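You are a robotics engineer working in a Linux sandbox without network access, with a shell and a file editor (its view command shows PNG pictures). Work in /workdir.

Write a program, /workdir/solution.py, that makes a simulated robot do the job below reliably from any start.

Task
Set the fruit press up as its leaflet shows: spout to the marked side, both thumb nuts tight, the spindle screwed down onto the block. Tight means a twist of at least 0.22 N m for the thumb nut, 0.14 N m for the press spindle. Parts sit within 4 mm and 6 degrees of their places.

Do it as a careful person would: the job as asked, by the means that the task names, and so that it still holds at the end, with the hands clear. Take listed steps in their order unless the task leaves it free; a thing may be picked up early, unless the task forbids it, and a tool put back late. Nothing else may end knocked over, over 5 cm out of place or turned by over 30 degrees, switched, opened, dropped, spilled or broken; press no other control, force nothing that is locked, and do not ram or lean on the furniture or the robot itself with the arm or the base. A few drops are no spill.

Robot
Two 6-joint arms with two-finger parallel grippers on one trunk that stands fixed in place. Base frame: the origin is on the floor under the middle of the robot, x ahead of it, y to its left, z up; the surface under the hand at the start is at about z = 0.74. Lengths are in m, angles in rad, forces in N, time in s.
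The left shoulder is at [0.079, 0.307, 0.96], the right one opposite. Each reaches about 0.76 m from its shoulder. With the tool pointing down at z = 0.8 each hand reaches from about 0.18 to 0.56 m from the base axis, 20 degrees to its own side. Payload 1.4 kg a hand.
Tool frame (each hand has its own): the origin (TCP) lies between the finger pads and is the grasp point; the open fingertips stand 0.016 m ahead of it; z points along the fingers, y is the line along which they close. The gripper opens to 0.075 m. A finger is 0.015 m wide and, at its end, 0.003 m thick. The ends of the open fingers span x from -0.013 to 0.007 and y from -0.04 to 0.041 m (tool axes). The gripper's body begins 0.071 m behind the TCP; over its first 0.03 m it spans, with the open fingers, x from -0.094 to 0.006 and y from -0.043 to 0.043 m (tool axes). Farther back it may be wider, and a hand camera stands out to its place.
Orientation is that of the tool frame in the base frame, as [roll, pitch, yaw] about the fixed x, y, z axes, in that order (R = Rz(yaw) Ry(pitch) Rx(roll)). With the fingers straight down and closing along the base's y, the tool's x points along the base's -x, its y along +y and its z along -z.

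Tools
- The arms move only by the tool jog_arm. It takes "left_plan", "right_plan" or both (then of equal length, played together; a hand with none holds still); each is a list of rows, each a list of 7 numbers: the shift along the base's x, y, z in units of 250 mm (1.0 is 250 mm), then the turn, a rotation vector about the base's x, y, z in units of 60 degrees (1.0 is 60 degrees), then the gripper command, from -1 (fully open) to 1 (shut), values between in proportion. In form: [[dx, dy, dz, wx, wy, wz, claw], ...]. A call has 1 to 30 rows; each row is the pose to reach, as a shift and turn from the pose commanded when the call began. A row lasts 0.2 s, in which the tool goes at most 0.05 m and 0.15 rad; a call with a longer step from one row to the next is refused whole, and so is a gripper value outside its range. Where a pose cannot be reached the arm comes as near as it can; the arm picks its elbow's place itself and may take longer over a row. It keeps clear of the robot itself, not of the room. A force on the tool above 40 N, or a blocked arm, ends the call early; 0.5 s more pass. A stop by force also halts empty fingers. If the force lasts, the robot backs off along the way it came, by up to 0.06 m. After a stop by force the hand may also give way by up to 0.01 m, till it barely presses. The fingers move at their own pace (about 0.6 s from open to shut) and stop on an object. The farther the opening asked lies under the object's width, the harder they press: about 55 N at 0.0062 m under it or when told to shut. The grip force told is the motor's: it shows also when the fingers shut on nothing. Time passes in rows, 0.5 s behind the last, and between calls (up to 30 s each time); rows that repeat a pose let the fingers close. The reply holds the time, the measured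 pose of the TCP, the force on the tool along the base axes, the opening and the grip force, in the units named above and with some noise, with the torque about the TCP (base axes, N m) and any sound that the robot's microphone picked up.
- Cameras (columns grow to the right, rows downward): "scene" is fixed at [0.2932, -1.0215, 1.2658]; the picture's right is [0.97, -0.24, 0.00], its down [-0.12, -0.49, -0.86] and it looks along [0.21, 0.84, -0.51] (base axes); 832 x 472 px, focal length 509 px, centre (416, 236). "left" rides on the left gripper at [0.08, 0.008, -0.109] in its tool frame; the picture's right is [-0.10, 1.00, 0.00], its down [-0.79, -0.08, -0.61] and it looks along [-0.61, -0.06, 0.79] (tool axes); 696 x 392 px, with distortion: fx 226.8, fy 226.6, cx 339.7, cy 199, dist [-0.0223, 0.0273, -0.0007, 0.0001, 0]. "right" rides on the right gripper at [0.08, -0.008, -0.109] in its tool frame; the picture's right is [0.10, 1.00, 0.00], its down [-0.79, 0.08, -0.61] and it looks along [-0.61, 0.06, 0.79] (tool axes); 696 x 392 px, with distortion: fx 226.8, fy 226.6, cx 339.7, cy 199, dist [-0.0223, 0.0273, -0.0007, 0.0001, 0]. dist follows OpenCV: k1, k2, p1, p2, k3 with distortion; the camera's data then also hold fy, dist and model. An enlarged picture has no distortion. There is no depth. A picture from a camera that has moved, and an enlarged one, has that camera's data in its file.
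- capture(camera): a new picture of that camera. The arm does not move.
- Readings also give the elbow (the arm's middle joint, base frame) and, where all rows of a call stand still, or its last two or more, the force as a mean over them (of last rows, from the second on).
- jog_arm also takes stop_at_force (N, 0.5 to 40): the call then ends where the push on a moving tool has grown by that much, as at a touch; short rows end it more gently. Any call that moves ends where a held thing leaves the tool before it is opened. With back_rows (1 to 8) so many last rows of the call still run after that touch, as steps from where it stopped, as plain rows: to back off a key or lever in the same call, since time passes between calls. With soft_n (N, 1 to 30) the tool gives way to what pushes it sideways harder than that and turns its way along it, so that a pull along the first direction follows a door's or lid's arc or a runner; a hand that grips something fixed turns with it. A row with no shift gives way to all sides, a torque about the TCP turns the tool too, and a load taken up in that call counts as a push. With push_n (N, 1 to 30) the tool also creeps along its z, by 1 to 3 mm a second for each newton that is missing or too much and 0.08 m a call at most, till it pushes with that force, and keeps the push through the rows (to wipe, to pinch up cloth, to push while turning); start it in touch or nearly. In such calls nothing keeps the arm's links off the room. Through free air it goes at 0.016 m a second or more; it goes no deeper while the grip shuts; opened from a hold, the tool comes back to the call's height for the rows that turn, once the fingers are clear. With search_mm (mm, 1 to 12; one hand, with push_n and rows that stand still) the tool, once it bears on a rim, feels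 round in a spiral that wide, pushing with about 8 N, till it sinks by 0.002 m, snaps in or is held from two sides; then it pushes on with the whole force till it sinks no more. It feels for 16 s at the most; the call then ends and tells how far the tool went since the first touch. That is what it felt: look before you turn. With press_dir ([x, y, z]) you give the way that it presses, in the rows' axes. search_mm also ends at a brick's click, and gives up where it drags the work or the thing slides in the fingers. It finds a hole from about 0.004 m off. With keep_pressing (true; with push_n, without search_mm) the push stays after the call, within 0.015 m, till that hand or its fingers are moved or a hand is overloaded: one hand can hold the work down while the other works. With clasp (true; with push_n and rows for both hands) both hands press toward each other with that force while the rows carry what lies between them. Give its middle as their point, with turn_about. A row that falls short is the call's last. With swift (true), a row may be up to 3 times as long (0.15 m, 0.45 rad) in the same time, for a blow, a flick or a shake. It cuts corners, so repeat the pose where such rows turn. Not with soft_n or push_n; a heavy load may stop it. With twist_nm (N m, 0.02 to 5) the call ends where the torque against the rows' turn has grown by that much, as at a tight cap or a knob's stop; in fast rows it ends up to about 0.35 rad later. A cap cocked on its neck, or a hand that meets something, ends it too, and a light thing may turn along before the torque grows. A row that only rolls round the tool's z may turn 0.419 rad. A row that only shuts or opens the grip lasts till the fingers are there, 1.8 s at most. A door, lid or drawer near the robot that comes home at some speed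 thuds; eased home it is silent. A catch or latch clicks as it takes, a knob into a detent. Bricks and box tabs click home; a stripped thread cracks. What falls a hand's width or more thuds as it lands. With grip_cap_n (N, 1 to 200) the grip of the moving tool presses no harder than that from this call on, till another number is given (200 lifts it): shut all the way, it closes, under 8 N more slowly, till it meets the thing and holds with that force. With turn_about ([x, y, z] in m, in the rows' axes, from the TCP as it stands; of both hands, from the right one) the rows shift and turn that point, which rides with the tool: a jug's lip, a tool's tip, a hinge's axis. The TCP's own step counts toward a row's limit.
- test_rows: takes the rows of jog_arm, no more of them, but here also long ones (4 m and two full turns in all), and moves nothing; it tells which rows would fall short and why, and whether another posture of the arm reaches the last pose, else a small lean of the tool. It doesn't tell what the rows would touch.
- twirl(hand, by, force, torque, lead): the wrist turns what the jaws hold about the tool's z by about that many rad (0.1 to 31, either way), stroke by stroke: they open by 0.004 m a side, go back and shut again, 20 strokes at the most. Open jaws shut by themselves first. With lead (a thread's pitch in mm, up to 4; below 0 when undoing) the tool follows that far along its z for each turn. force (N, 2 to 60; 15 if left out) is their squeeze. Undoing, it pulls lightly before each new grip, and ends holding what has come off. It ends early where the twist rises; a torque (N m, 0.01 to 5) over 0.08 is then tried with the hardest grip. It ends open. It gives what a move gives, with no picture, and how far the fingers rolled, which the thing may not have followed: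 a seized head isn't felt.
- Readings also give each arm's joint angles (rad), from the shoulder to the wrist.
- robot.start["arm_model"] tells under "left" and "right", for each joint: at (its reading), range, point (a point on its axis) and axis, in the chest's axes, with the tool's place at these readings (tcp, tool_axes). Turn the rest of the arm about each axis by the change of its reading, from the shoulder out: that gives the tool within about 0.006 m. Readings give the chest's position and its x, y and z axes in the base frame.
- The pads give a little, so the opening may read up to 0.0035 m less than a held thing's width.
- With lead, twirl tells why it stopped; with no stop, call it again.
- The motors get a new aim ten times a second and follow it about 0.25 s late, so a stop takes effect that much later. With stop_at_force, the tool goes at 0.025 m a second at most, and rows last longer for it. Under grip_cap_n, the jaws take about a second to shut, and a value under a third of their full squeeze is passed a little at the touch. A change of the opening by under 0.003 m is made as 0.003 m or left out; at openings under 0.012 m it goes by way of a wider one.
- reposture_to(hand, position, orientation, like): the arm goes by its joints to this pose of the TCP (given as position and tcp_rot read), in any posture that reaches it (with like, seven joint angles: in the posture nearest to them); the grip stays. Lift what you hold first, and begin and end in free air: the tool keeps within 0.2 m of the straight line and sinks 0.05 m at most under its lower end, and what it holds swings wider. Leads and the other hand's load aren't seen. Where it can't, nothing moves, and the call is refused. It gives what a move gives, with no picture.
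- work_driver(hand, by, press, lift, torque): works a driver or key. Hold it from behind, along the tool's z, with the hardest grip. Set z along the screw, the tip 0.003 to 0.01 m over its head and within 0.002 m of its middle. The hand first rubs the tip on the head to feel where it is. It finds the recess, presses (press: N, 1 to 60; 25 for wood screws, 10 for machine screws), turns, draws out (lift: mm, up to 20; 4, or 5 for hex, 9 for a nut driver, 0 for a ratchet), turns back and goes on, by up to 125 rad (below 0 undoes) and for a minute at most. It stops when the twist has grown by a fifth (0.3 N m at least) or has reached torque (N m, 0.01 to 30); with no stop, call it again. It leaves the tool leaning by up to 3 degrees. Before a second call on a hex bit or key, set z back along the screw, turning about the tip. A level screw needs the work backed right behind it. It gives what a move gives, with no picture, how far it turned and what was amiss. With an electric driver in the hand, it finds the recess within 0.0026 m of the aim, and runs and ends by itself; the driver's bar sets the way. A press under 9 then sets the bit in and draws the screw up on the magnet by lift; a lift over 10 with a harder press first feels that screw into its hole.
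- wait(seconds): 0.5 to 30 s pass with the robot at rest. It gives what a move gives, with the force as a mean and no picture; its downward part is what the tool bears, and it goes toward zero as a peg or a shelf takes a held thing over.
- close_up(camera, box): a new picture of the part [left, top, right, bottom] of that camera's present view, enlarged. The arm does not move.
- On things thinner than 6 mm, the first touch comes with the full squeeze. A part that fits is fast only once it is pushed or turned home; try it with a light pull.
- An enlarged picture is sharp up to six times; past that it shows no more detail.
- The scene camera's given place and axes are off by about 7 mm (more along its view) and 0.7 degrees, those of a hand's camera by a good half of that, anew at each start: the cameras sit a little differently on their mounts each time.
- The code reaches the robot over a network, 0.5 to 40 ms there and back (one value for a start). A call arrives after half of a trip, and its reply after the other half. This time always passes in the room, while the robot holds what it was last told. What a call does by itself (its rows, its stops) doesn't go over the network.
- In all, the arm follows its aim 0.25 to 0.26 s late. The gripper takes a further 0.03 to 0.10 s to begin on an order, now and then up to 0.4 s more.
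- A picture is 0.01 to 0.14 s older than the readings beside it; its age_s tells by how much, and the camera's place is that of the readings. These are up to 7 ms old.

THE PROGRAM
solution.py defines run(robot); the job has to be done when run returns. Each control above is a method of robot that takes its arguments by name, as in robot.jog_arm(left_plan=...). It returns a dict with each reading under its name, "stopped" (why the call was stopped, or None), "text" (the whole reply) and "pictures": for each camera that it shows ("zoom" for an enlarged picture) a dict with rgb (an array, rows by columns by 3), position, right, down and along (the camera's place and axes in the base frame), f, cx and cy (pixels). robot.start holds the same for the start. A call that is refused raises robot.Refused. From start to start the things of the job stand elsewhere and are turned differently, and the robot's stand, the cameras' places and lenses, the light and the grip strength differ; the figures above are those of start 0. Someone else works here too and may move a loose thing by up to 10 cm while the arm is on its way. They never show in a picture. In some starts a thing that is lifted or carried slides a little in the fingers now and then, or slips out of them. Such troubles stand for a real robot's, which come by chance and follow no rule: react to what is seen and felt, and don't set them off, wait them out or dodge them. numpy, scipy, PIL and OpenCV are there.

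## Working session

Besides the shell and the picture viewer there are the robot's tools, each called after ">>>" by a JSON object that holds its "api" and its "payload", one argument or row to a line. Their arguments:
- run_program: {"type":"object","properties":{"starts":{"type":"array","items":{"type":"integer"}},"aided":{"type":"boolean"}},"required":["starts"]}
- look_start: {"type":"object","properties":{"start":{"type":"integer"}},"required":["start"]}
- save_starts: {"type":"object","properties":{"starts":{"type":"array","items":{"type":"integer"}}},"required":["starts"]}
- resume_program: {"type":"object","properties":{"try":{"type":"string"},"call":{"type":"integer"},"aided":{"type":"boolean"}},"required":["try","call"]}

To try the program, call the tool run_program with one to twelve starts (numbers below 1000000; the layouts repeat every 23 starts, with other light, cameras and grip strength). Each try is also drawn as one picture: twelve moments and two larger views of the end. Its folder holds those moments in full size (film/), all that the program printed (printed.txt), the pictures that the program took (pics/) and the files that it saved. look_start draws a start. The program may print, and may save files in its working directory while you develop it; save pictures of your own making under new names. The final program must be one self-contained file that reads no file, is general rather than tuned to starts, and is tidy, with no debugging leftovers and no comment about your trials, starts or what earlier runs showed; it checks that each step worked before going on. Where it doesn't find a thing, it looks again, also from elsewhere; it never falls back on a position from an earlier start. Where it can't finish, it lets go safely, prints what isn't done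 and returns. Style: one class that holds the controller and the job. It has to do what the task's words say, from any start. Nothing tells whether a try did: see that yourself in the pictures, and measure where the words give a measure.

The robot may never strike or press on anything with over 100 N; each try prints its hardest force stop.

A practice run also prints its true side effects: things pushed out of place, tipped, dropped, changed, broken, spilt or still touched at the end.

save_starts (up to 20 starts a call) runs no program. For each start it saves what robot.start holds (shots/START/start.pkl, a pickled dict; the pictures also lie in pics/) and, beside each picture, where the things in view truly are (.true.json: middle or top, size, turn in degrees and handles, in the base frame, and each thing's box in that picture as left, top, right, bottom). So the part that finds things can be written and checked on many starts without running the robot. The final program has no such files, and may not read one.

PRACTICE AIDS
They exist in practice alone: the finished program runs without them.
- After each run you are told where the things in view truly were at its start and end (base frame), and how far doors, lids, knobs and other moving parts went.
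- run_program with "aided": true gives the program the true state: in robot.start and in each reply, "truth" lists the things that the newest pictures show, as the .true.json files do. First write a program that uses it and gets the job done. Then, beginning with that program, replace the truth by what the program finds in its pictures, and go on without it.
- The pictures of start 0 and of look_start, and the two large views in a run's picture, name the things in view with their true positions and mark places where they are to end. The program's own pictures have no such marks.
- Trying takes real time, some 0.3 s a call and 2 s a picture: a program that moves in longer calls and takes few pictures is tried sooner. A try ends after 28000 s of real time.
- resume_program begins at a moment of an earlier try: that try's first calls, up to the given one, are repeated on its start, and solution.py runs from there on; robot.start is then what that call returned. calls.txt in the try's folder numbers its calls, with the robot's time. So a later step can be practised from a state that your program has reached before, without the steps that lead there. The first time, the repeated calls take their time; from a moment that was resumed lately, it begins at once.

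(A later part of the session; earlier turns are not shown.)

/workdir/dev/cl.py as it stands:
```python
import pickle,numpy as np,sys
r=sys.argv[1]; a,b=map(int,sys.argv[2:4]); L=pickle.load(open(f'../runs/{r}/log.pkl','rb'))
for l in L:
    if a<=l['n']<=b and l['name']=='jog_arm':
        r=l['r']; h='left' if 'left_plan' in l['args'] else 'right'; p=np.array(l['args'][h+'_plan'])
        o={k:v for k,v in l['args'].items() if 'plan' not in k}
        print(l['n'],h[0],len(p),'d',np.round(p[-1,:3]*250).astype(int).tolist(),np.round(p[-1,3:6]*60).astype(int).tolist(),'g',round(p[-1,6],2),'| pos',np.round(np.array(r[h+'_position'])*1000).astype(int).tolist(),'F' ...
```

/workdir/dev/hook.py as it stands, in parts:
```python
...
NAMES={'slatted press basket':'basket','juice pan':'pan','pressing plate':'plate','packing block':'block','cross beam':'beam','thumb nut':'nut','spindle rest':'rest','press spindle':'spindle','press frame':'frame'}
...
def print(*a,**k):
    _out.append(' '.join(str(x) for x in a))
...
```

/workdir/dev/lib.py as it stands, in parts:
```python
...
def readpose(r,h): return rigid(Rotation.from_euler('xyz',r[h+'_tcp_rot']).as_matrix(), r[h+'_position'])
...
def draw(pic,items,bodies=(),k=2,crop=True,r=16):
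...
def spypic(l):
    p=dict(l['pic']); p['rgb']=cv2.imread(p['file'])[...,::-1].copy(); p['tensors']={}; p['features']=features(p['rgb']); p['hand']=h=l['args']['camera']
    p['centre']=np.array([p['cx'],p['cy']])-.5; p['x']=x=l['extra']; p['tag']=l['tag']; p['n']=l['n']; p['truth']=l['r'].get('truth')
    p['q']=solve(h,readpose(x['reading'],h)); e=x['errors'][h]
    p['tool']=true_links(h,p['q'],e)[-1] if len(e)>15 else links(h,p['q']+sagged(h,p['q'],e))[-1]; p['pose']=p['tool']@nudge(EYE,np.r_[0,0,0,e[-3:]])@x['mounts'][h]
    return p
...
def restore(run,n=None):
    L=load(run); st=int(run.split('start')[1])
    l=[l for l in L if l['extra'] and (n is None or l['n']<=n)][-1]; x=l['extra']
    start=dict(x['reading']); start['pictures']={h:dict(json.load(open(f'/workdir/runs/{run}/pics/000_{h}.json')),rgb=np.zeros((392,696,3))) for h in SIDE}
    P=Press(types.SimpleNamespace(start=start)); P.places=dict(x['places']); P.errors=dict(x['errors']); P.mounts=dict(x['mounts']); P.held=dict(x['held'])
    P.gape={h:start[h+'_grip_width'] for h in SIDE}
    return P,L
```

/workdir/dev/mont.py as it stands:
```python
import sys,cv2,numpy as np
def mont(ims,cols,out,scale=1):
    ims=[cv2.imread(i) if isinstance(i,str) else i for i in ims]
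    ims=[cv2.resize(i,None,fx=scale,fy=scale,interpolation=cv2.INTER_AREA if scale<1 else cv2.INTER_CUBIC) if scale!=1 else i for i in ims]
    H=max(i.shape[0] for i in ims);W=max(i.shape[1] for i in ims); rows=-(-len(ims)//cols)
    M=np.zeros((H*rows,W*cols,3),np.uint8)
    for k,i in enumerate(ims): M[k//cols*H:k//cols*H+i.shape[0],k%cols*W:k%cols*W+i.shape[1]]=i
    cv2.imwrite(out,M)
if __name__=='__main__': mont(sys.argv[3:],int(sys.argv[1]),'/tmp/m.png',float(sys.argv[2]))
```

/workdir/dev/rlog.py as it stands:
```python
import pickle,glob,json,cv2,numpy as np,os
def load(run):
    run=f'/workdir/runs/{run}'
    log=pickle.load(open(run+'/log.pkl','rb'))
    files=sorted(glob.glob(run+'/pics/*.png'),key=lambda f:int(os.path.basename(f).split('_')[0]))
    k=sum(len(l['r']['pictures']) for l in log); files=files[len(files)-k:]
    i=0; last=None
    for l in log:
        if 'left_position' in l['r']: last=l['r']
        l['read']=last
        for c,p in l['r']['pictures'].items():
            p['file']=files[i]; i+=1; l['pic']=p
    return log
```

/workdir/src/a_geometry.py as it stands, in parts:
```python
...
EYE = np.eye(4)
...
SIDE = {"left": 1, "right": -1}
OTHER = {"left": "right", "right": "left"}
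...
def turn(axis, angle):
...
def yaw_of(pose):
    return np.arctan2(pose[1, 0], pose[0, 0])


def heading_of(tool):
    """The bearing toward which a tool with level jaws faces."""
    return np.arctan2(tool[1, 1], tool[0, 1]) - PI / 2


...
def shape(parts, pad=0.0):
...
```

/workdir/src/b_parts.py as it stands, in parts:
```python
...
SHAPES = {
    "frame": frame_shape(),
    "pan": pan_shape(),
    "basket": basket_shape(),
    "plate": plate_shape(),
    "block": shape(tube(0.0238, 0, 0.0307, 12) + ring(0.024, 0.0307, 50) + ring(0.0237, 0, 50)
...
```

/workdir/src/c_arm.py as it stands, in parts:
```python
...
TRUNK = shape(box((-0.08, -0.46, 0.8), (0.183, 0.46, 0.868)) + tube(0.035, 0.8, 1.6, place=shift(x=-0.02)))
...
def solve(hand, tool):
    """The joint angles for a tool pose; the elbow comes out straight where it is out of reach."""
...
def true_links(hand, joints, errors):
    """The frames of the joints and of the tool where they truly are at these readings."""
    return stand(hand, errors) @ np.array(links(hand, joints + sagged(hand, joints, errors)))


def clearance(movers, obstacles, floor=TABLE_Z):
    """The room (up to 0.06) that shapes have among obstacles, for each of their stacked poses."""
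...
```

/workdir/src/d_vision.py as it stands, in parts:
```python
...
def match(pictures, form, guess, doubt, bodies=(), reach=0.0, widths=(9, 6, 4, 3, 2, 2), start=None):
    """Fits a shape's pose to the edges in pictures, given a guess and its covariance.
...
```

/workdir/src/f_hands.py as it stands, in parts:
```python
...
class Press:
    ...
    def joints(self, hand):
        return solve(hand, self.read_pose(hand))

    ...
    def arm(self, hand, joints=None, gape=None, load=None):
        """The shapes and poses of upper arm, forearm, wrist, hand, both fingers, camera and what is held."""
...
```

```bash
cd /workdir/dev; python cl.py 023_start37 912 948 | cut -c1-230; awk '/INSTALL nut 2/{f=1} f' ../runs/023_start37/dev.txt | grep  "look\|sweep" | cut -c1-150 | sed -n 3,22p
```

```text
913 r 1 d [0, 1, -1] [0, 0, 1] g -0.41 | pos [496, -152, 937] F [-1.3, 1.4, -0.5] Mz 0.01 w 0.053 0.1  
914 r 2 d [0, 0, 0] [0, 0, 0] g 1.0 | pos [497, -152, 937] F [0.5, -1.1, -0.2] Mz 0.03 w 0.0319 26.1 {'grip_cap_n': 28} 
915 r 24 d [-4, 6, 0] [-2, -1, -130] g 1.0 | pos [471, -161, 930] F [-2.0, -0.3, 0.7] Mz -0.02 w 0.0 12.0 {'twist_nm': 0.42} stopped in row 12 (right hand): the held thing left the tool
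916 r 2 d [0, 0, 0] [0, 0, 0] g -0.41 | pos [473, -159, 929] F [-1.8, -0.7, 0.3] Mz 0.01 w 0.0533 0.1  
917 r 11 d [23, 8, 8] [5, -3, 63] g -0.41 | pos [494, -150, 936] F [-2.1, 0.5, 0.4] Mz -0.07 w 0.0533 0.0  
919 r 1 d [2, -2, 1] [0, 0, 0] g -0.41 | pos [497, -152, 938] F [-4.8, 1.9, -1.7] Mz -0.02 w 0.0533 0.0  
920 r 2 d [0, 0, 0] [0, 0, 0] g 1.0 | pos [497, -151, 937] F [-1.8, 1.4, -0.3] Mz -0.07 w 0.0322 55.8 {'grip_cap_n': 200} 
921 r 3 d [0, 0, 0] [0, 0, -3] g 1.0 | pos [496, -152, 937] F [1.6, -0.6, 1.6] Mz -0.16 w 0.0319 53.1 {'twist_nm': 2} 
922 r 3 d [0, 0, 0] [0, 0, -3] g 1.0 | pos [495, -152, 937] F [2.3, -0.7, 0.6] Mz -0.08 w 0.0313 49.7 {'twist_nm': 2} 
923 r 3 d [0, 0, 0] [0, 0, -3] g 1.0 | pos [494, -152, 936] F [-4.4, 0.2, 0.7] Mz -0.01 w 0.0307 47.7 {'twist_nm': 2} 
924 r 3 d [0, 0, 0] [0, 0, -3] g 1.0 | pos [494, -151, 936] F [0.7, -1.5, 2.0] Mz 0.05 w 0.0307 47.5 {'twist_nm': 2} 
925 r 3 d [0, 0, 0] [0, 0, -3] g 1.0 | pos [493, -151, 936] F [-0.5, -1.9, 0.5] Mz 0.2 w 0.0307 46.4 {'twist_nm': 2} 
926 r 3 d [0, 0, 0] [0, 0, -3] g 1.0 | pos [493, -150, 936] F [0.1, -2.2, 0.9] Mz 0.24 w 0.0307 46.2 {'twist_nm': 2} 
927 r 3 d [0, 0, 0] [0, 0, -3] g 1.0 | pos [492, -150, 936] F [0.9, -2.5, 1.0] Mz 0.27 w 0.0307 46.2 {'twist_nm': 2} 
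928 r 3 d [0, 0, 0] [0, 0, -3] g 1.0 | pos [492, -150, 936] F [0.4, -1.5, 1.8] Mz 0.39 w 0.0307 46.7 {'twist_nm': 2} 
929 r 3 d [0, 0, 0] [0, 0, -3] g 1.0 | pos [492, -150, 935] F [-0.3, -3.1, 1.8] Mz 0.45 w 0.0307 46.6 {'twist_nm': 2} 
930 r 3 d [0, 0, 0] [0, 0, -3] g 1.0 | pos [491, -150, 935] F [-0.7, -2.7, 2.1] Mz 0.49 w 0.0307 46.6 {'twist_nm': 2} 
931 r 3 d [0, 0, 0] [0, 0, -3] g 1.0 | pos [490, -149, 935] F [-0.5, -2.6, 1.4] Mz 0.54 w 0.0307 47.2 {'twist_nm': 2} 
932 r 3 d [0, 0, 0] [0, 0, -3] g 1.0 | pos [490, -149, 935] F [-1.2, -3.7, 1.9] Mz 0.54 w 0.031 47.6 {'twist_nm': 2} 
933 r 3 d [0, 0, 0] [0, 0, -3] g 1.0 | pos [489, -150, 935] F [-2.2, -2.2, 1.8] Mz 0.55 w 0.031 48.7 {'twist_nm': 2} 
934 r 3 d [0, 0, 0] [0, 0, -3] g 1.0 | pos [488, -150, 935] F [-2.3, -4.5, 3.2] Mz 0.51 w 0.0313 50.3 {'twist_nm': 2} 
935 r 3 d [0, 0, 0] [0, 0, -3] g 1.0 | pos [487, -150, 935] F [-1.8, -3.5, 4.3] Mz 0.49 w 0.0313 49.9 {'twist_nm': 2} 
936 r 3 d [0, 0, 0] [0, 0, -3] g 1.0 | pos [480, -153, 934] F [-12.8, -5.7, 3.7] Mz 0.07 w 0.0248 51.8 {'twist_nm': 2} 
937 r 3 d [0, 1, 0] [0, 0, -3] g 1.0 | pos [478, -153, 934] F [-6.4, -4.1, 6.7] Mz 0.09 w 0.0239 47.7 {'twist_nm': 2} 
938 r 3 d [0, 1, 0] [0, 0, -3] g 1.0 | pos [478, -153, 934] F [-8.9, -5.2, 7.6] Mz 0.22 w 0.0236 45.9 {'twist_nm': 2} 
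939 r 3 d [0, 1, 0] [0, 0, -3] g 1.0 | pos [469, -156, 927] F [-0.7, 0.0, 0.1] Mz -0.04 w 0.0 43.4 {'twist_nm': 2} stopped in row 3 (right hand): the held thing left the tool;
940 r 2 d [0, 0, 0] [0, 0, 0] g -0.41 | pos [460, -141, 932] F [-4.9, 2.1, 1.5] Mz -0.06 w 0.0521 0.1  
941 r 11 d [36, -11, 5] [4, -7, 57] g -0.41 | pos [455, -161, 935] F [-17.5, -1.4, 1.7] Mz -0.06 w 0.0518 0.1  
943 r 11 d [42, 10, 2] [-1, -12, 4] g -0.41 | pos [459, -160, 935] F [-20.1, -5.1, 6.7] Mz -0.17 w 0.0512 0.0  
944 r 11 d [38, 9, 2] [0, -12, 2] g -0.41 | pos [562, -153, 928] F [-10.1, -3.1, 1.8] Mz -0.08 w 0.0521 0.1  
945 r 15 d [-66, 2, 9] [0, 18, -2] g -0.41 | pos [526, -143, 945] F [1.5, -0.2, 0.7] Mz 0.06 w 0.0527 0.1  
946 r 9 d [-29, -8, -8] [-1, 9, -2] g -0.41 | pos [494, -149, 938] F [-1.6, 0.1, -1.3] Mz 0.0 w 0.0527 0.1  
947 r 1 d [3, -2, -2] [0, 0, 0] g -0.41 | pos [497, -151, 939] F [2.4, 0.4, 2.0] Mz -0.05 w 0.0527 0.0  
948 r 1 d [0, 0, -2] [0, 0, 0] g -0.41 | pos [497, -150, 938] F [-0.7, 0.3, 0.2] Mz -0.01 w 0.0527 0.0  
[798 999s] sweep nut 2 (np.float64(1.9791628219685085), 'right', np.float64(0.8726646259971648), np.float64(-0.6981317007977318), np.float64(2.2689280
[801 1006s] look right nut 2 0.76 [0.1, -2.2, 0.4, 0.2, -0.2, -0.1] vs true [0.6, -1.8, 0.6, 0.6, -0.1, -90.1]
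[803 1008s] look right nut 2 0.81 [-0.6, -0.3, -0.5, 0.2, -0.0, 0.7] vs true [0.1, -2.1, 0.0, 0.8, -0.0, -89.4]
[805 1011s] look right nut 2 0.74 [2.3, -2.2, 1.2, 0.1, 0.1, -2.2] vs true [2.4, -4.2, 1.2, 0.8, 0.1, -91.6]
[812 1026s] look right nut 2 0.77 [1.0, -3.2, -0.2, -0.2, 0.0, -2.5] vs true [3.5, -7.4, 0.5, 0.7, -0.0, -93.6]
[819 1042s] look right nut 2 0.77 [-0.1, 2.2, -0.7, 0.2, 0.3, 4.3] vs true [3.4, -5.2, 0.3, 0.5, 0.4, -89.5]
[826 1056s] look right nut 2 0.81 [-0.5, 0.4, 0.4, 0.2, 0.2, 0.7] vs true [2.8, -4.8, 0.2, 0.5, 0.7, -89.1]
[833 1071s] look right nut 2 0.78 [0.0, 0.2, -0.2, 0.0, -0.1, 0.6] vs true [2.9, -4.6, 0.5, 0.6, 0.6, -91.3]
[840 1087s] look right nut 2 0.81 [-0.7, -3.9, 0.3, -0.4, 0.2, 5.2] vs true [2.2, -8.6, 0.3, 0.1, 0.4, -87.6]
[846 1101s] look right nut 2 0.79 [1.7, 0.5, 0.1, -0.3, -0.2, -2.9] vs true [3.8, -8.1, 0.8, -0.1, 0.1, -89.9]
[852 1115s] look right nut 2 0.78 [0.2, 0.0, -0.1, 0.2, 0.0, -4.3] vs true [4.0, -8.1, 0.2, 0.1, 0.3, -91.2]
[858 1129s] look right nut 2 0.76 [-0.3, -0.5, 0.4, -0.3, 0.0, 0.8] vs true [3.7, -8.6, 1.1, -0.1, 0.1, -90.0]
[865 1145s] look right nut 2 0.76 [-1.1, -1.1, -0.5, 0.0, -0.1, -2.8] vs true [2.6, -9.7, 0.1, -0.1, 0.0, -91.2]
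[871 1159s] look right nut 2 0.73 [-0.4, 0.0, 0.1, -0.1, 0.2, 8.0] vs true [2.2, -9.6, 0.6, -0.3, 0.0, -91.8]
[878 1174s] look right nut 2 0.79 [0.0, -0.5, -0.3, -0.0, 0.0, 7.3] vs true [2.2, -10.1, -0.2, -0.4, 0.0, -90.4]
[884 1189s] look right nut 2 0.77 [-0.3, 0.3, 0.4, 0.1, 0.0, -0.1] vs true [1.9, -9.7, 0.7, -0.3, 0.1, -89.8]
[891 1203s] look right nut 2 0.76 [0.4, 0.4, -0.1, 0.1, -0.0, -3.5] vs true [2.3, -9.3, 0.0, -0.2, 0.1, -91.6]
[897 1218s] look right nut 2 0.76 [0.2, -0.4, 0.1, -0.0, 0.1, 6.9] vs true [2.6, -9.7, 0.6, -0.3, 0.1, -91.3]
[903 1232s] look right nut 2 0.78 [-0.0, 0.1, 0.0, 0.0, 0.0, 5.7] vs true [2.5, -9.6, 0.1, -0.3, 0.1, -89.8]
[912 1249s] look right nut 2 0.78 [0.1, 0.4, 0.2, 0.1, 0.1, -1.2] vs true [2.7, -9.2, 0.7, -0.3, 0.2, -90.5]
```

```bash
cd /workdir/dev; grep -n "left the tool\|missed" ../runs/02[23]_start*/dev.txt | cut -c1-150; awk '/INSTALL nut/{f=1} f' ../runs/023_start26/dev.txt | grep -B6 -A6 "left the tool" | cut -c1-150 | head -40
```

```text
../runs/022_start35/dev.txt:114:  [218] stopped: stopped in row 6 (right hand): the held thing left the tool; the commanded pose is now the measured o
../runs/022_start35/dev.txt:115:Trying again: stopped in row 6 (right hand): the held thing left the tool; the commanded pose is now the measured one
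../runs/022_start35/dev.txt:164:  [304] stopped: stopped in row 3 (right hand): the held thing left the tool; the commanded pose is now the measured o
../runs/022_start35/dev.txt:165:Trying again: stopped in row 3 (right hand): the held thing left the tool; the commanded pose is now the measured one
../runs/022_start38/dev.txt:503:  [1018] stopped: stopped in row 1 (right hand): the held thing left the tool; the commanded pose is now the measured 
../runs/022_start38/dev.txt:504:Trying again: stopped in row 1 (right hand): the held thing left the tool; the commanded pose is now the measured one
../runs/022_start42/dev.txt:244:  [435] stopped: stopped in row 6 (right hand): the held thing left the tool; the commanded pose is now the measured o
../runs/022_start42/dev.txt:245:Trying again: stopped in row 6 (right hand): the held thing left the tool; the commanded pose is now the measured one
../runs/022_start42/dev.txt:539:  [1088] stopped: stopped in row 6 (right hand): the held thing left the tool; the commanded pose is now the measured 
../runs/022_start42/dev.txt:540:Trying again: stopped in row 6 (right hand): the held thing left the tool; the commanded pose is now the measured one
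../runs/023_start26/dev.txt:454:  [852] stopped: stopped in row 24 (right hand): the held thing left the tool; the commanded pose is now the measured 
../runs/023_start26/dev.txt:457:Trying again: the fingers missed the nut 2
../runs/023_start34/dev.txt:592:  [1059] stopped: stopped in row 6 (right hand): the held thing left the tool; the commanded pose is now the measured 
../runs/023_start34/dev.txt:593:Trying again: stopped in row 6 (right hand): the held thing left the tool; the commanded pose is now the measured one
../runs/023_start37/dev.txt:494:  [915] stopped: stopped in row 12 (right hand): the held thing left the tool; the commanded pose is now the measured 
../runs/023_start37/dev.txt:515:  [939] stopped: stopped in row 3 (right hand): the held thing left the tool; the commanded pose is now the measured o
../runs/023_start37/dev.txt:518:Trying again: the fingers missed the nut 2
../runs/023_start46/dev.txt:527:  [954] stopped: stopped in row 13 (right hand): the held thing left the tool; the commanded pose is now the measured 
../runs/023_start46/dev.txt:530:Trying again: the fingers missed the nut 2
../runs/023_start58/dev.txt:481:Trying again: the fingers missed the spindle
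[834 1059s] stroke right nut 2 2.2428 False 0.0692 0.1915
[837 1065s] look right nut 2 0.68 [-3.4, 0.0, 4.0, -0.2, -0.1, -3.9] vs true [-6.7, -4.2, 11.3, -1.5, -0.9, -97.3]
[840 1073s] stroke right nut 2 2.2526 False 0.0493 0.1936
[843 1078s] look right nut 2 0.73 [0.9, 0.8, 4.2, -0.1, 0.1, 6.8] vs true [-5.8, -3.4, 15.9, -1.7, -0.9, -83.5]
[846 1087s] stroke right nut 2 2.2659 False 0.0284 0.1965
[849 1092s] look right nut 2 0.69 [1.5, -0.2, -2.6, -1.4, 0.1, 3.7] vs true [-4.3, -3.6, 12.8, -2.9, -1.7, -73.6]
  [852] stopped: stopped in row 24 (right hand): the held thing left the tool; the commanded pose is now the measured one
[852 1102s] stroke right nut 2 2.254 True -0.0246 0.1964
[855 1108s] look right nut 2 0.72 [1.3, 0.5, 0.6, -0.4, 0.0, -0.5] vs true [-3.0, -3.2, 13.9, -3.3, -2.1, -77.2]
Trying again: the fingers missed the nut 2
[862 1116s] look right nut 2 0.49 [7.2, -10.7, -2.3, 0.0, -0.0, 17.6] vs true [4.2, -13.9, 11.6, -3.0, -2.1, -48.7]
[864 1120s] look right nut 2 0.42 [-6.8, -1.5, -3.3, 0.0, 0.0, -1.3] vs true [-9.7, -4.8, 10.6, -3.4, -1.6, -67.6]
[867 1128s] look left nut 2 0.36 [-2.6, 15.8, -2.3, 0.0, -0.1, 21.6] vs true [-5.6, 12.6, 11.6, -2.8, -2.3, -44.6]
```

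```bash
cd /workdir/dev; awk '/INSTALL nut 2/{f=1} f' ../runs/023_start26/dev.txt | grep  "look\|sweep\|seated" | cut -c1-170 | sed -n 3,16p; cat > k3.py <<'E'
from lib import *
run=sys.argv[1]; L=load(run); ims=[]
for n in map(int,sys.argv[2:]):
    l=[l for l in L if l['n']==n][0]; p=spypic(l); nm,g,po,sc=l['fit']
    im=draw(p,[(SHAPES[nm],po)],k=1,crop=False,r=20); ims.append(im)
h=min(i.shape[0] for i in ims); im=np.hstack([cv2.resize(i,(int(i.shape[1]*h/i.shape[0]),h)) for i in ims]); cv2.imwrite('/tmp/k3.png',im); print(im.shape)
E
OMP_NUM_THREADS=1 python k3.py 023_start26 837 843
```

```text
[807 1000s] seated nut 2 ([0.7, -1.4, 0.4, -1.3, -0.6, 0.3], 'vs true [0.7, -1.4, 0.4, -0.5, -1.5, -89.4]', 'z', 0.1864)
[807 1000s] sweep nut 2 (np.float64(1.9016491621761773), 'right', np.float64(0.8726646259971648), np.float64(-0.5235987755982988), np.float64(2.2689280275926285))
[811 1014s] look right nut 2 0.71 [-1.0, -1.7, 0.6, 0.3, -0.2, 0.7] vs true [-0.3, -3.1, 1.0, -0.2, -1.5, -88.7]
[813 1015s] look right nut 2 0.76 [-0.7, 1.4, -1.1, 0.4, 0.2, -2.5] vs true [-1.0, -1.8, -0.1, -0.0, -1.0, -91.3]
[815 1018s] look right nut 2 0.68 [-2.7, -1.7, 5.8, -0.5, 0.6, -17.6] vs true [-3.6, -3.5, 5.7, -1.1, -0.9, -108.9]
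[825 1037s] look right nut 2 0.65 [3.4, 0.2, 1.8, -0.1, 0.1, 0.4] vs true [-0.3, -3.4, 7.0, -1.3, -0.9, -102.8]
[831 1051s] look right nut 2 0.69 [-3.0, -0.8, 0.4, -0.1, 0.1, -3.2] vs true [-3.3, -4.2, 7.8, -1.5, -0.8, -99.8]
[837 1065s] look right nut 2 0.68 [-3.4, 0.0, 4.0, -0.2, -0.1, -3.9] vs true [-6.7, -4.2, 11.3, -1.5, -0.9, -97.3]
[843 1078s] look right nut 2 0.73 [0.9, 0.8, 4.2, -0.1, 0.1, 6.8] vs true [-5.8, -3.4, 15.9, -1.7, -0.9, -83.5]
[849 1092s] look right nut 2 0.69 [1.5, -0.2, -2.6, -1.4, 0.1, 3.7] vs true [-4.3, -3.6, 12.8, -2.9, -1.7, -73.6]
[855 1108s] look right nut 2 0.72 [1.3, 0.5, 0.6, -0.4, 0.0, -0.5] vs true [-3.0, -3.2, 13.9, -3.3, -2.1, -77.2]
[862 1116s] look right nut 2 0.49 [7.2, -10.7, -2.3, 0.0, -0.0, 17.6] vs true [4.2, -13.9, 11.6, -3.0, -2.1, -48.7]
[864 1120s] look right nut 2 0.42 [-6.8, -1.5, -3.3, 0.0, 0.0, -1.3] vs true [-9.7, -4.8, 10.6, -3.4, -1.6, -67.6]
[867 1128s] look left nut 2 0.36 [-2.6, 15.8, -2.3, 0.0, -0.1, 21.6] vs true [-5.6, 12.6, 11.6, -2.8, -2.3, -44.6]
(390, 1392, 3)
```

```bash
cd /workdir/dev; cat > ms.py <<'E'
import pickle,numpy as np,sys,glob,os
for d in sorted(glob.glob('../runs/02[23]_start*')):
    L=pickle.load(open(d+'/log.pkl','rb')); prev=None; out=[]
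    for l in L:
        r=l['r']
        if l['name']=='jog_arm' and prev is not None and not r['stopped']:
            h='left' if 'left_plan' in l['args'] else 'right'; p=np.array(l['args'][h+'_plan'])
            m=np.linalg.norm(np.array(r[h+'_position'])-prev[h+'_position']-p[-1,:3]*.25)
            out.append((round(m*1000),l['n'],round(float(np.linalg.norm(r[h+'_contact_force']))),len(p),'T' if 'twist_nm' in l['args'] else 'R' if 'out of reach' in r['text'] else ''))
        if 'left_position' in r: prev=r
    out.sort(reverse=True); print(os.path.basename(d)[4:],[int(np.percentile([o[0] for o in out],q)) for q in (50,90,99)],*[o for o in out[:5]])
E
python ms.py | tr -d "' "
```

```text
start23[2,7,21](222,205,3,16,R)(91,495,4,30,R)(64,514,3,10,R)(36,533,2,7,R)(35,193,3,14,R)
start24[2,6,11](33,221,8,6,)(28,467,5,6,)(19,145,5,6,)(18,449,3,4,)(18,273,1,4,)
start27[2,6,15](23,432,12,6,)(20,112,4,6,)(19,416,7,4,)(18,489,3,4,)(18,231,5,4,)
start28[2,7,25](32,594,14,6,)(26,829,2,7,R)(26,828,2,7,R)(26,803,1,7,R)(26,802,1,7,R)
start29[2,6,14](29,419,6,6,)(23,115,2,6,)(22,865,1,6,)(17,257,1,4,)(15,898,9,24,)
start32[2,6,13](29,392,6,6,)(21,396,5,23,)(19,869,4,6,)(16,119,4,6,)(14,817,4,24,T)
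start33[2,5,10](28,636,3,6,)(22,335,3,6,)(17,679,5,4,)(15,639,5,18,)(14,452,2,4,)
start35[2,5,13](147,193,5,8,R)(25,456,4,6,)(23,466,8,11,)(17,918,2,6,)(16,133,2,6,)
start36[2,6,17](79,435,4,18,R)(31,183,5,6,)(29,431,4,5,)(24,115,4,6,)(19,438,7,25,)
start38[2,6,14](37,210,5,6,)(32,462,7,6,)(21,114,3,6,)(18,259,9,4,)(15,947,3,24,T)
start40[2,8,15](35,471,4,26,R)(31,463,6,6,)(28,211,5,6,)(20,436,7,4,)(19,505,11,4,)
start42[3,6,19](33,198,9,6,)(31,484,6,6,)(30,602,2,7,)(30,434,5,6,)(23,455,6,6,)
start25[2,6,12](23,216,7,6,)(19,510,5,4,)(19,466,7,27,)(19,264,2,4,)(18,462,7,6,)
start26[2,6,12](32,454,5,6,)(25,458,8,19,)(25,213,7,6,)(19,274,4,4,)(18,508,6,4,)
start30[2,6,12](37,76,2,7,R)(31,199,8,6,)(19,244,5,4,)(18,477,2,4,)(14,276,6,6,)
start31[2,6,11](21,504,5,6,)(17,325,3,4,)(15,354,3,6,)(15,203,3,6,)(12,674,3,20,)
start34[2,7,14](32,533,5,6,)(32,294,5,6,)(19,341,5,4,)(18,583,6,4,)(16,539,7,14,)
start37[3,7,18](66,944,11,11,)(42,941,18,11,)(39,943,22,11,)(31,945,2,15,)(23,461,5,6,)
start39[2,8,16](30,480,5,6,)(28,142,8,6,)(23,246,7,6,)(19,301,2,4,)(17,910,8,24,T)
start41[2,6,14](30,416,6,6,)(19,234,2,4,)(19,194,6,6,)(18,420,8,16,)(17,121,5,6,)
start46[3,8,16](54,959,8,11,)(43,960,3,11,)(42,958,21,10,)(40,956,13,11,)(21,501,10,6,)
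start51[2,5,15](37,801,9,13,)(35,530,8,6,)(32,535,5,18,)(23,761,7,6,)(22,802,2,22,)
start58[3,7,17](47,865,6,7,)(43,919,5,10,)(22,428,3,6,)(19,866,5,8,)(19,467,1,4,)
start65[2,7,16](33,207,8,6,)(32,496,6,6,)(32,475,7,20,)(30,472,11,6,)(19,331,3,4,)
```

View /tmp/k3.png

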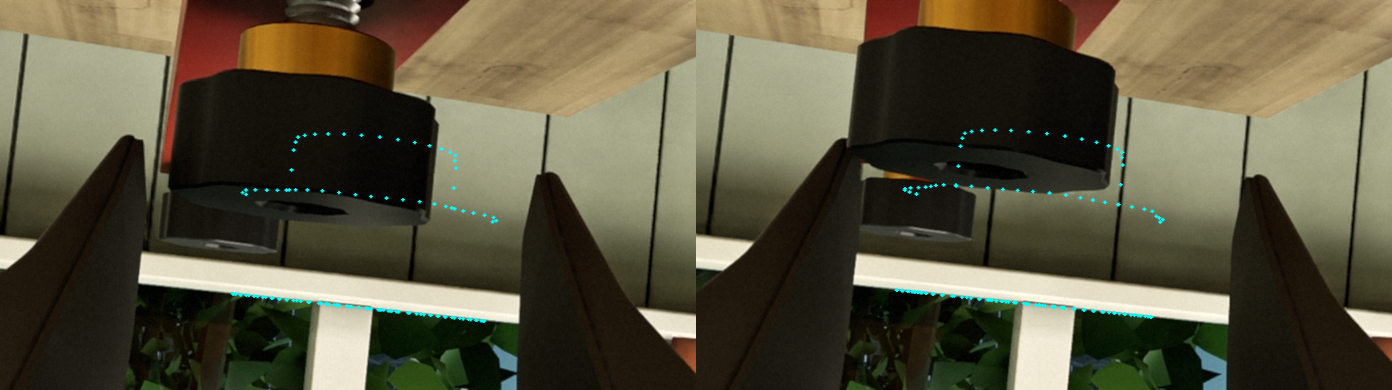

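```bash
cd /workdir/dev; python cl.py 023_start58 860 868 | cut -c1-200;  python cl.py 023_start58 900 926 | cut -c1-220; awk '/INSTALL spindle/{f=1} f' ../runs/023_start58/dev.txt | grep -v "text:" | cut -c1-170 | sed -n 1,24p
```

```text
860 r 4 d [-3, 6, -6] [1, 1, 0] g 0.12 | pos [554, -705, 784] F [-1.6, -2.1, 8.2] Mz -0.09 w 0.0328 0.4  
861 r 4 d [-4, 5, -6] [1, 1, 0] g 0.12 | pos [554, -704, 783] F [-3.3, -1.1, 9.0] Mz -0.07 w 0.0328 0.4  
862 r 2 d [0, 0, 0] [0, 0, 0] g 1.0 | pos [554, -701, 783] F [-3.3, -0.9, 10.2] Mz -0.02 w 0.0212 54.7 {'grip_cap_n': 200} 
863 r 4 d [6, -11, 15] [-2, -2, 0] g 1.0 | pos [555, -702, 784] F [-0.3, -3.1, 7.3] Mz -0.04 w 0.0212 54.8  
864 r 2 d [0, 0, 0] [0, 0, 0] g -0.1 | pos [549, -691, 771] F [-3.7, 0.2, 7.9] Mz -0.1 w 0.0411 0.0  
865 r 7 d [-38, 1, 42] [0, 0, 0] g -0.1 | pos [503, -665, 774] F [4.0, -4.2, -0.7] Mz 0.02 w 0.0412 0.0  
866 r 8 d [20, -35, 90] [-6, 3, -14] g -0.1 | pos [512, -694, 850] F [-4.1, 3.2, -1.6] Mz 0.04 w 0.0412 0.1  
868 r 17 d [31, -4, 28] [18, -25, -88] g -0.1 | pos [544, -699, 886] F [-3.0, 2.5, -0.2] Mz 0.05 w 0.0412 0.1  
900 r 4 d [3, -3, 11] [-1, -1, 0] g 1.0 | pos [546, -687, 811] F [-0.4, -0.2, -1.1] Mz 0.01 w 0.0128 55.1  
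902 r 10 d [-71, 56, 138] [0, 0, 0] g 1.0 | pos [478, -635, 956] F [1.6, -1.9, -0.9] Mz 0.0 w 0.0128 55.1  
903 r 3 d [-4, 3, -6] [0, 1, 0] g 1.0 | pos [474, -631, 948] F [-0.2, 1.0, -2.2] Mz 0.02 w 0.0128 55.0  
904 r 27 d [-91, 612, 74] [3, 0, 59] g 1.0 | pos [385, -22, 1026] F [1.7, -0.2, -1.2] Mz 0.0 w 0.0128 54.6  
905 r 3 d [-2, 4, -3] [1, 0, 0] g 1.0 | pos [381, -21, 1023] F [3.5, 1.4, 1.3] Mz 0.05 w 0.0128 54.7  
906 r 11 d [49, 56, -210] [0, 0, 3] g 1.0 | pos [427, 33, 817] F [0.0, -0.2, 2.4] Mz -0.02 w 0.0128 54.9  
907 r 3 d [3, 2, -5] [0, 0, 0] g 1.0 | pos [429, 36, 810] F [-2.3, -0.9, 0.4] Mz -0.05 w 0.0127 55.1  
909 r 5 d [1, 0, -22] [0, 0, 0] g 1.0 | pos [430, 36, 788] F [-3.1, -2.1, 0.6] Mz 0.02 w 0.0127 54.8  
910 r 5 d [0, -1, -14] [0, 0, -1] g 1.0 | pos [432, 36, 777] F [0.7, 1.1, 0.2] Mz 0.0 w 0.0127 55.3  
911 r 4 d [-2, -4, 1] [-1, 1, 0] g 1.0 | pos [432, 35, 778] F [1.5, 2.6, -4.4] Mz -0.06 w 0.0127 54.8  
912 r 2 d [0, 0, 0] [0, 0, 0] g 0.12 | pos [432, 35, 777] F [1.0, 1.8, -2.0] Mz 0.03 w 0.0327 0.0  
913 r 7 d [-27, -26, 33] [0, 0, 0] g 0.12 | pos [407, 11, 813] F [1.8, 1.2, -0.8] Mz -0.03 w 0.0327 0.2  
915 r 27 d [68, 15, 1] [-62, -3, 82] g 0.12 | pos [475, 24, 814] F [-9.9, -8.1, -1.0] Mz -0.02 w 0.0327 0.1  
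917 r 4 d [1, -1, 4] [0, 1, 0] g 0.12 | pos [477, 25, 822] F [-1.8, -3.2, -1.2] Mz -0.04 w 0.0327 0.0  
918 r 2 d [0, 0, 0] [0, 0, 0] g -0.41 | pos [478, 24, 822] F [-3.8, -2.6, -0.3] Mz -0.02 w 0.0527 0.0  
919 r 10 d [-8, -4, 57] [0, 0, 0] g -0.41 | pos [502, 48, 880] F [3.7, 2.1, -1.9] Mz 0.0 w 0.0527 0.1  
920 r 8 d [18, -8, -6] [27, 18, -11] g -0.41 | pos [514, 31, 842] F [4.6, 2.3, -0.9] Mz 0.03 w 0.0527 0.0  stopped in row 8 (right hand): the force on the tool passed 
921 r 2 d [0, 0, 0] [0, 0, 0] g -0.94 | pos [514, 30, 853] F [-10.0, -5.4, -1.8] Mz 0.0 w 0.0727 0.1  
922 r 9 d [0, -29, 49] [0, 0, 0] g -0.94 | pos [515, 27, 838] F [5.5, 4.0, -0.7] Mz 0.0 w 0.0727 0.0  stopped in row 3 (right hand): the force on the tool passed 
923 r 2 d [0, 0, 0] [0, 0, 0] g -1.0 | pos [513, 26, 835] F [7.1, 4.5, -0.1] Mz 0.0 w 0.0727 0.1  
924 r 9 d [2, -28, 50] [0, 0, 0] g -1.0 | pos [522, 23, 830] F [5.6, 2.5, -1.0] Mz 0.02 w 0.0727 0.1  stopped in row 6 (right hand): the force on the tool passed 
925 r 2 d [0, 0, 0] [0, 0, 0] g -1.0 | pos [519, 20, 821] F [7.9, 5.2, -1.2] Mz 0.01 w 0.0727 0.2  
926 r 9 d [3, -27, 51] [0, 0, 0] g -1.0 | pos [529, 16, 827] F [4.9, 2.3, 0.0] Mz 0.0 w 0.0727 0.1  stopped in row 6 (right hand): the force on the tool passed 
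INSTALL spindle
[847 1122s] plan spindle right cost 6.79 final tilt 49 heading -8 at [-0.021   0.003   0.0852]
[850 1133s] look right spindle 0.71 [-2.3, -0.8, 0.2, -0.6, 1.3, -0.9] vs true [0.6, 1.9, -2.8, 0.0, 0.6, 0.3]
[852 1134s] look right spindle 0.67 [2.5, 2.5, 0.1, 0.0, -0.3, 0.2] vs true [3.1, 4.4, -2.7, 0.0, 0.2, 0.6]
[862 1147s] took right spindle 0.0212
Trying again: the fingers missed the spindle
[867 1154s] look right spindle 0.22 [1.5, 2.4, -0.4, -0.4, 1.5, -3.5] vs true [24.9, -2.6, -3.1, 0.2, 1.8, 34.1]
[869 1158s] look right spindle 0.16 [-0.2, 3.9, 0.9, -3.6, 2.5, -1.3] vs true [23.1, -1.0, -1.7, -2.5, 3.7, 36.2]
[873 1167s] scan right spindle 0.3 1.0 [ 0.7612 -0.9325  0.7521] 
[877 1174s] scan left spindle 0.57 0.16 [ 0.758  -0.8902  0.7462] vs true [214.9, -124.4, 2.4, 0.5, -1.4, -126.8]
[878 1174s] scan left spindle 0.23 1.0 [0.8746 0.4329 0.7442] 
[879 1174s] scan left spindle 0.22 1.0 [0.8245 0.3513 0.7427] 
[882 1176s] scan right spindle 0.69 1.0 [ 0.5455 -0.7654  0.7417] vs true [1.8, -0.6, -2.1, 0.9, 1.1, -0.6]
[885 1182s] look right spindle 0.67 [-1.5, 0.3, -0.5, -0.3, 0.8, -0.1] vs true [0.3, -0.2, -2.6, 0.6, 2.0, -0.8]
[885 1182s] plan spindle right cost 5.96 final tilt 48 heading -24 at [0.021  0.003  0.0852]
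[887 1189s] look right spindle 0.52 [-0.7, 1.7, -0.7, 0.3, -1.4, -0.1] vs true [-0.4, 1.5, -3.3, 0.9, 0.6, -0.8]
[889 1191s] look right spindle 0.54 [3.0, 2.7, -0.1, -0.1, 0.2, 0.7] vs true [2.6, 4.1, -3.5, 0.8, 0.8, -0.2]
[898 1199s] took right spindle 0.0128
[901 1202s] hold right spindle 0.56 [-0.5, -0.3, 2.2, -1.0, -0.3, -0.0] 
[901 1202s] plan spindle right cost 5.47 stage [ 0.5122 -0.0207] tilt 48 heading 39 at 
[908 1222s] hold right spindle 0.63 [0.3, 0.4, -0.1, 0.1, -0.0, 0.2] 
[914 1229s] look right spindle 0.59 [-0.1, -1.4, -1.5, -0.2, 1.6, 0.3] vs true [-4.2, -4.8, -1.5, -0.2, 1.6, -0.6]
[914 1229s] plan spindle right cost 3.82 final tilt 4 heading -231 at [0.     0.002  0.0473]
[916 1240s] look right spindle 0.34 [10.8, 16.3, -0.3, 4.7, -0.6, -1.0] vs true [6.5, 11.6, -1.8, 4.5, 1.0, -1.5]
```

```bash
cd /workdir/dev; cat > k4.py <<'E'
from lib import *
run,a,b=sys.argv[1],int(sys.argv[2]),int(sys.argv[3])
P,L=restore(run,a)
print({k:(v[:3,3].round(3).tolist(),round(np.degrees(yaw_of(v)))) for k,v in P.places.items()})
T={}
for l in L:
    if l['n']<=b:
        for t in l['r'].get('truth') or []: T[t['name']]=(t['centre'],t['yaw'],t['size'])
print({k:v for k,v in T.items() if k not in NAMES or 'rest' in k})
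for l in L:
    if a-2<=l['n']<=b and l['name']=='jog_arm':
        r=l['r']; h='left' if 'left_plan' in l['args'] else 'right'; P.reading=r; P.held=dict.fromkeys(SIDE)
        ob=[(k,[(SHAPES[k],v)]) for k,v in P.places.items()]+[('other',P.arm(OTHER[h])),('trunk',[(TRUNK,EYE)])]
        best=sorted((round(1000*float(clearance([bd],o,0))),i,k) for k,o in ob for i,bd in enumerate(P.arm(h)))[:3]
        print(l['n'],h,r[h+'_contact_force'],best,P.joints(h).round(2),r[h+'_joint angles'])
E
OMP_NUM_THREADS=1 python k4.py 023_start58 914 926; ls ../runs/023_start58 ../runs/023_start58/film
```

```text
{'frame': ([0.495, -0.248, 0.74], -90), 'leaflet': ([0.722, -0.356, 0.744], -90), 'rest': ([0.467, -0.517, 0.738], -107), 'pan': ([0.497, -0.247, 0.766], -90), 'basket': ([0.494, -0.248, 0.77], 11), 'plate': ([0.494, -0.248, 0.832], -135), 'block': ([0.494, -0.248, 0.844], -169), 'beam': ([0.494, -0.247, 0.896], -90), 'nut 1': ([0.495, -0.164, 0.919], 57), 'nut 2': ([0.492, -0.336, 0.918], -81), 'spindle': ([0.512, -0.021, 0.744], -141)}
{'clay seedling pot': ([-0.1, 0.605, 0.964], 0.0, [0.084, 0.084, 0.078]), 'spindle rest': ([0.467, -0.523, 0.761], -107.0, [0.15, 0.05, 0.042]), 'press leaflet': ([0.82, -0.361, 0.873], -90.0, [0.42, 0.193, 0.265])}
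912 right [1.0, 1.8, -2.0] [(6, 4, 'spindle'), (6, 5, 'spindle'), (55, 3, 'spindle')] [ 0.7   0.7   2.07 -0.56 -0.07  0.11] [0.702, 0.698, 0.0, 2.075, -0.564, 1.503, 0.113]
913 right [1.8, 1.2, -0.8] [(35, 5, 'spindle'), (36, 4, 'spindle'), (60, 0, 'basket')] [ 0.7   0.5   2.24 -0.54 -0.07  0.11] [0.696, 0.501, 0.0, 2.239, -0.539, 1.503, 0.113]
915 right [-9.9, -8.1, -1.0] [(40, 4, 'spindle'), (42, 5, 'spindle'), (60, 0, 'basket')] [ 0.76  1.21  0.61  1.28  0.03 -1.46] [0.757, 1.204, 0.0, 0.611, 1.285, 1.606, -1.459]
917 right [-1.8, -3.2, -1.2] [(47, 4, 'spindle'), (48, 5, 'spindle'), (60, 0, 'basket')] [ 0.75  1.21  0.57  1.31  0.03 -1.46] [0.752, 1.206, 0.0, 0.578, 1.307, 1.599, -1.464]
918 right [-3.8, -2.6, -0.3] [(51, 4, 'spindle'), (51, 5, 'spindle'), (60, 0, 'basket')] [ 0.75  1.22  0.55  1.32  0.03 -1.46] [0.75, 1.215, 0.0, 0.56, 1.318, 1.597, -1.464]
919 right [3.7, 2.1, -1.9] [(60, 0, 'basket'), (60, 0, 'beam'), (60, 0, 'block')] [ 0.75  1.19  0.4   1.33  0.02 -1.47] [0.752, 1.19, 0.0, 0.398, 1.325, 1.597, -1.466]
920 right [4.6, 2.3, -0.9] [(45, 6, 'beam'), (59, 5, 'spindle'), (60, 0, 'basket')] [ 0.54  1.24  0.45  1.26 -0.54 -1.45] [0.545, 1.232, 0.0, 0.457, 1.26, 1.033, -1.454]
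921 right [-10.0, -5.4, -1.8] [(45, 6, 'beam'), (60, 0, 'basket'), (60, 0, 'beam')] [ 0.54  1.21  0.46  1.27 -0.54 -1.46] [0.543, 1.21, 0.0, 0.463, 1.269, 1.033, -1.456]
922 right [5.5, 4.0, -0.7] [(46, 6, 'beam'), (55, 5, 'spindle'), (60, 0, 'basket')] [ 0.54  1.23  0.48  1.25 -0.54 -1.46] [0.539, 1.234, 0.0, 0.471, 1.255, 1.033, -1.463]
923 right [7.1, 4.5, -0.1] [(45, 6, 'beam'), (53, 5, 'spindle'), (60, 0, 'basket')] [ 0.54  1.24  0.47  1.26 -0.54 -1.46] [0.539, 1.239, 0.0, 0.469, 1.264, 1.033, -1.463]
924 right [5.6, 2.5, -1.0] [(47, 5, 'spindle'), (48, 6, 'beam'), (60, 0, 'basket')] [ 0.53  1.26  0.45  1.25 -0.54 -1.48] [0.527, 1.251, 0.0, 0.468, 1.239, 1.035, -1.475]
925 right [7.9, 5.2, -1.2] [(40, 5, 'spindle'), (46, 6, 'beam'), (60, 0, 'basket')] [ 0.52  1.26  0.47  1.24 -0.54 -1.47] [0.525, 1.264, 0.0, 0.475, 1.241, 1.035, -1.475]
926 right [4.9, 2.3, 0.0] [(44, 5, 'spindle'), (50, 3, 'beam'), (54, 6, 'beam')] [ 0.51  1.26  0.47  1.23 -0.54 -1.49] [0.51, 1.258, 0.0, 0.464, 1.232, 1.035, -1.492]
../runs/023_start58:
calls.txt
dev.txt
film
film.png
log.pkl
pics
printed.txt
solution.py

../runs/023_start58/film:
00_0s.png
01_42s.png
02_96s.png
03_139s.png
04_218s.png
05_312s.png
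06_480s.png
07_662s.png
08_820s.png
09_963s.png
10_1193s.png
11_1337s.png
```

```bash
cd /workdir/dev; cat > k5.py <<'E'
from lib import *
ims=[]
for a in sys.argv[1:]:
    run,n=a.split(':'); L=load(run)
    l=[l for l in L if l['n']==int(n)][0]; p=spypic(l); nm,g,po,sc=l['fit']
    im=draw(p,[(SHAPES[nm],po)],k=2,crop=True,r=20); ims.append(im)
h=min(i.shape[0] for i in ims); im=np.hstack([cv2.resize(i,(int(i.shape[1]*h/i.shape[0]),h)) for i in ims]); cv2.imwrite('/tmp/k3.png',im); print(im.shape)
E
OMP_NUM_THREADS=1 python k5.py 023_start46:945 023_start37:903
cat > nb.py <<'E'
from lib import *
import re
for d in sorted(glob.glob('../runs/02[23]_start*')):
    run=os.path.basename(d); L=pickle.load(open(d+'/log.pkl','rb')); byn={l['n']:l for l in L}; out=[]; cur=None
    for x in open(d+'/dev.txt'):
        m=re.match(r"\[(\d+) \d+s\] sweep (nut \d|spindle) .*?'(\w+)', np.float64\((.*?)\)",x)
        if m: cur=[m[2],m[3][0],round(np.degrees(float(m[4]))),[]]; out.append(cur)
        if x.startswith(('INSTALL','Trying')): cur=None
        m=re.match(r"\[(\d+) \d+s\] look (\w+) .*vs true \[(.*?)\]",x)
        if m and cur:
            l=byn[int(m[1])]; e=np.array(eval(m[3]))[:3]; h=m[2]; X=l['extra']; T=true_links(h,solve(h,readpose(X['reading'],h)),X['errors'][h])[-1]
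            cur[3].append(turn('z',-heading_of(T))[:3,:3]@e)
    print(run[4:],*[f"{c[0]} {c[1]}{c[2]} {np.median(c[3][4:],0).round(0).astype(int).tolist() if len(c[3])>4 else ''}" for c in out],sep=' | ')
E
OMP_NUM_THREADS=1 python nb.py
```

```text
(420, 1152, 3)
start23 | nut 1 r45 [-4, -1, 0] | nut 2 r50 [-5, -2, 1] | spindle r50 [-1, 0, 0]
start24 | nut 1 l50 [-6, -1, 0] | nut 2 r45 [-6, -1, 0] | spindle r50 [-2, -1, -1]
start27 | nut 1 r45 [-4, -2, 0] | nut 2 r50 [-7, -2, 1] | spindle r50 [-3, -1, -1]
start28 | nut 1 l10 [-2, 1, 0] | nut 2 l45 [-2, 0, 0] | spindle l40 [2, 0, 0]
start29 | nut 1 r45 [-5, -1, 1] | nut 2 r45 [-5, -1, 2] | spindle r45 [-1, 0, 1]
start32 | nut 1 r45 [-5, -1, 0] | nut 2 r50 [-7, 0, 0] | spindle r50 [-1, -1, 0]
start33 | nut 1 r45 [-6, -1, -1] | nut 2 r40 [-4, -1, 0] | spindle r45 [-1, -1, -1]
start35 | nut 1 r40 [-3, -1, 0] | nut 2 r45 [-5, -1, 0] | spindle r40 [0, -1, 0]
start36 | nut 1 l50 [-7, -2, -1] | nut 2 r50 [-6, -1, 0] | spindle r50 [-2, -1, -1]
start38 | nut 1 l50 [-4, 0, 1] | nut 2 r50 [-9, 0, 0] | spindle r50 [-3, -1, -1]
start40 | nut 1 l50 [-6, -2, 0] | nut 2 r50 [-9, -4, 0] | spindle r50 [-1, -3, -1]
start42 | nut 1 l50 [-6, -2, -1] | nut 2 r50 [-6, -2, 0] | spindle l50 [4, -2, -1]
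start25 | nut 1 l45 [-5, -2, 0] | nut 2 r50 [-7, -2, -1] | spindle r50 [-2, -2, -2]
start26 | nut 1 l45 [-3, 0, 0] | nut 2 r50 [-3, 5, 13] | nut 2 r50 [-8, -2, -1] | spindle l50 [1, -1, -1]
start30 | nut 1 l50 [-6, -3, 0] | nut 2 r50 [-6, -1, 0] | spindle r50 [-1, -2, -1]
start31 | nut 1 r50 [-6, -2, 0] | nut 2 r40 [-1, -2, 0] | spindle r45 [1, -1, 0]
start34 | nut 1 l50 [-7, -1, -1] | nut 2 r50 [-8, -2, -1] | spindle r50 [-1, -2, -2]
start37 | nut 1 l50 [-6, -3, 0] | nut 2 r50 [-9, -3, 0]
start39 | nut 1 l50 [-7, -3, 0] | nut 2 r50 [-9, -2, -3] | spindle r50 [0, -2, -3]
start41 | nut 1 l45 [-1, -3, 0] | nut 2 r50 [-9, -3, 0] | spindle r50 [-1, -2, -2]
start46 | nut 1 r45 [-7, -1, 0] | nut 2 r50 [-8, -1, 0]
start51 | nut 1 l10 [-2, 1, 0] | nut 2 l40 [-1, 0, 0] | spindle l40 [3, -1, 0]
start58 | nut 1 r40 [-4, -1, 0] | nut 2 r45 [-3, -1, -1]
start65 | nut 1 l50 [-6, -2, -1] | nut 2 r50 [-5, -3, 0] | spindle l50 [1, -2, -2]
```

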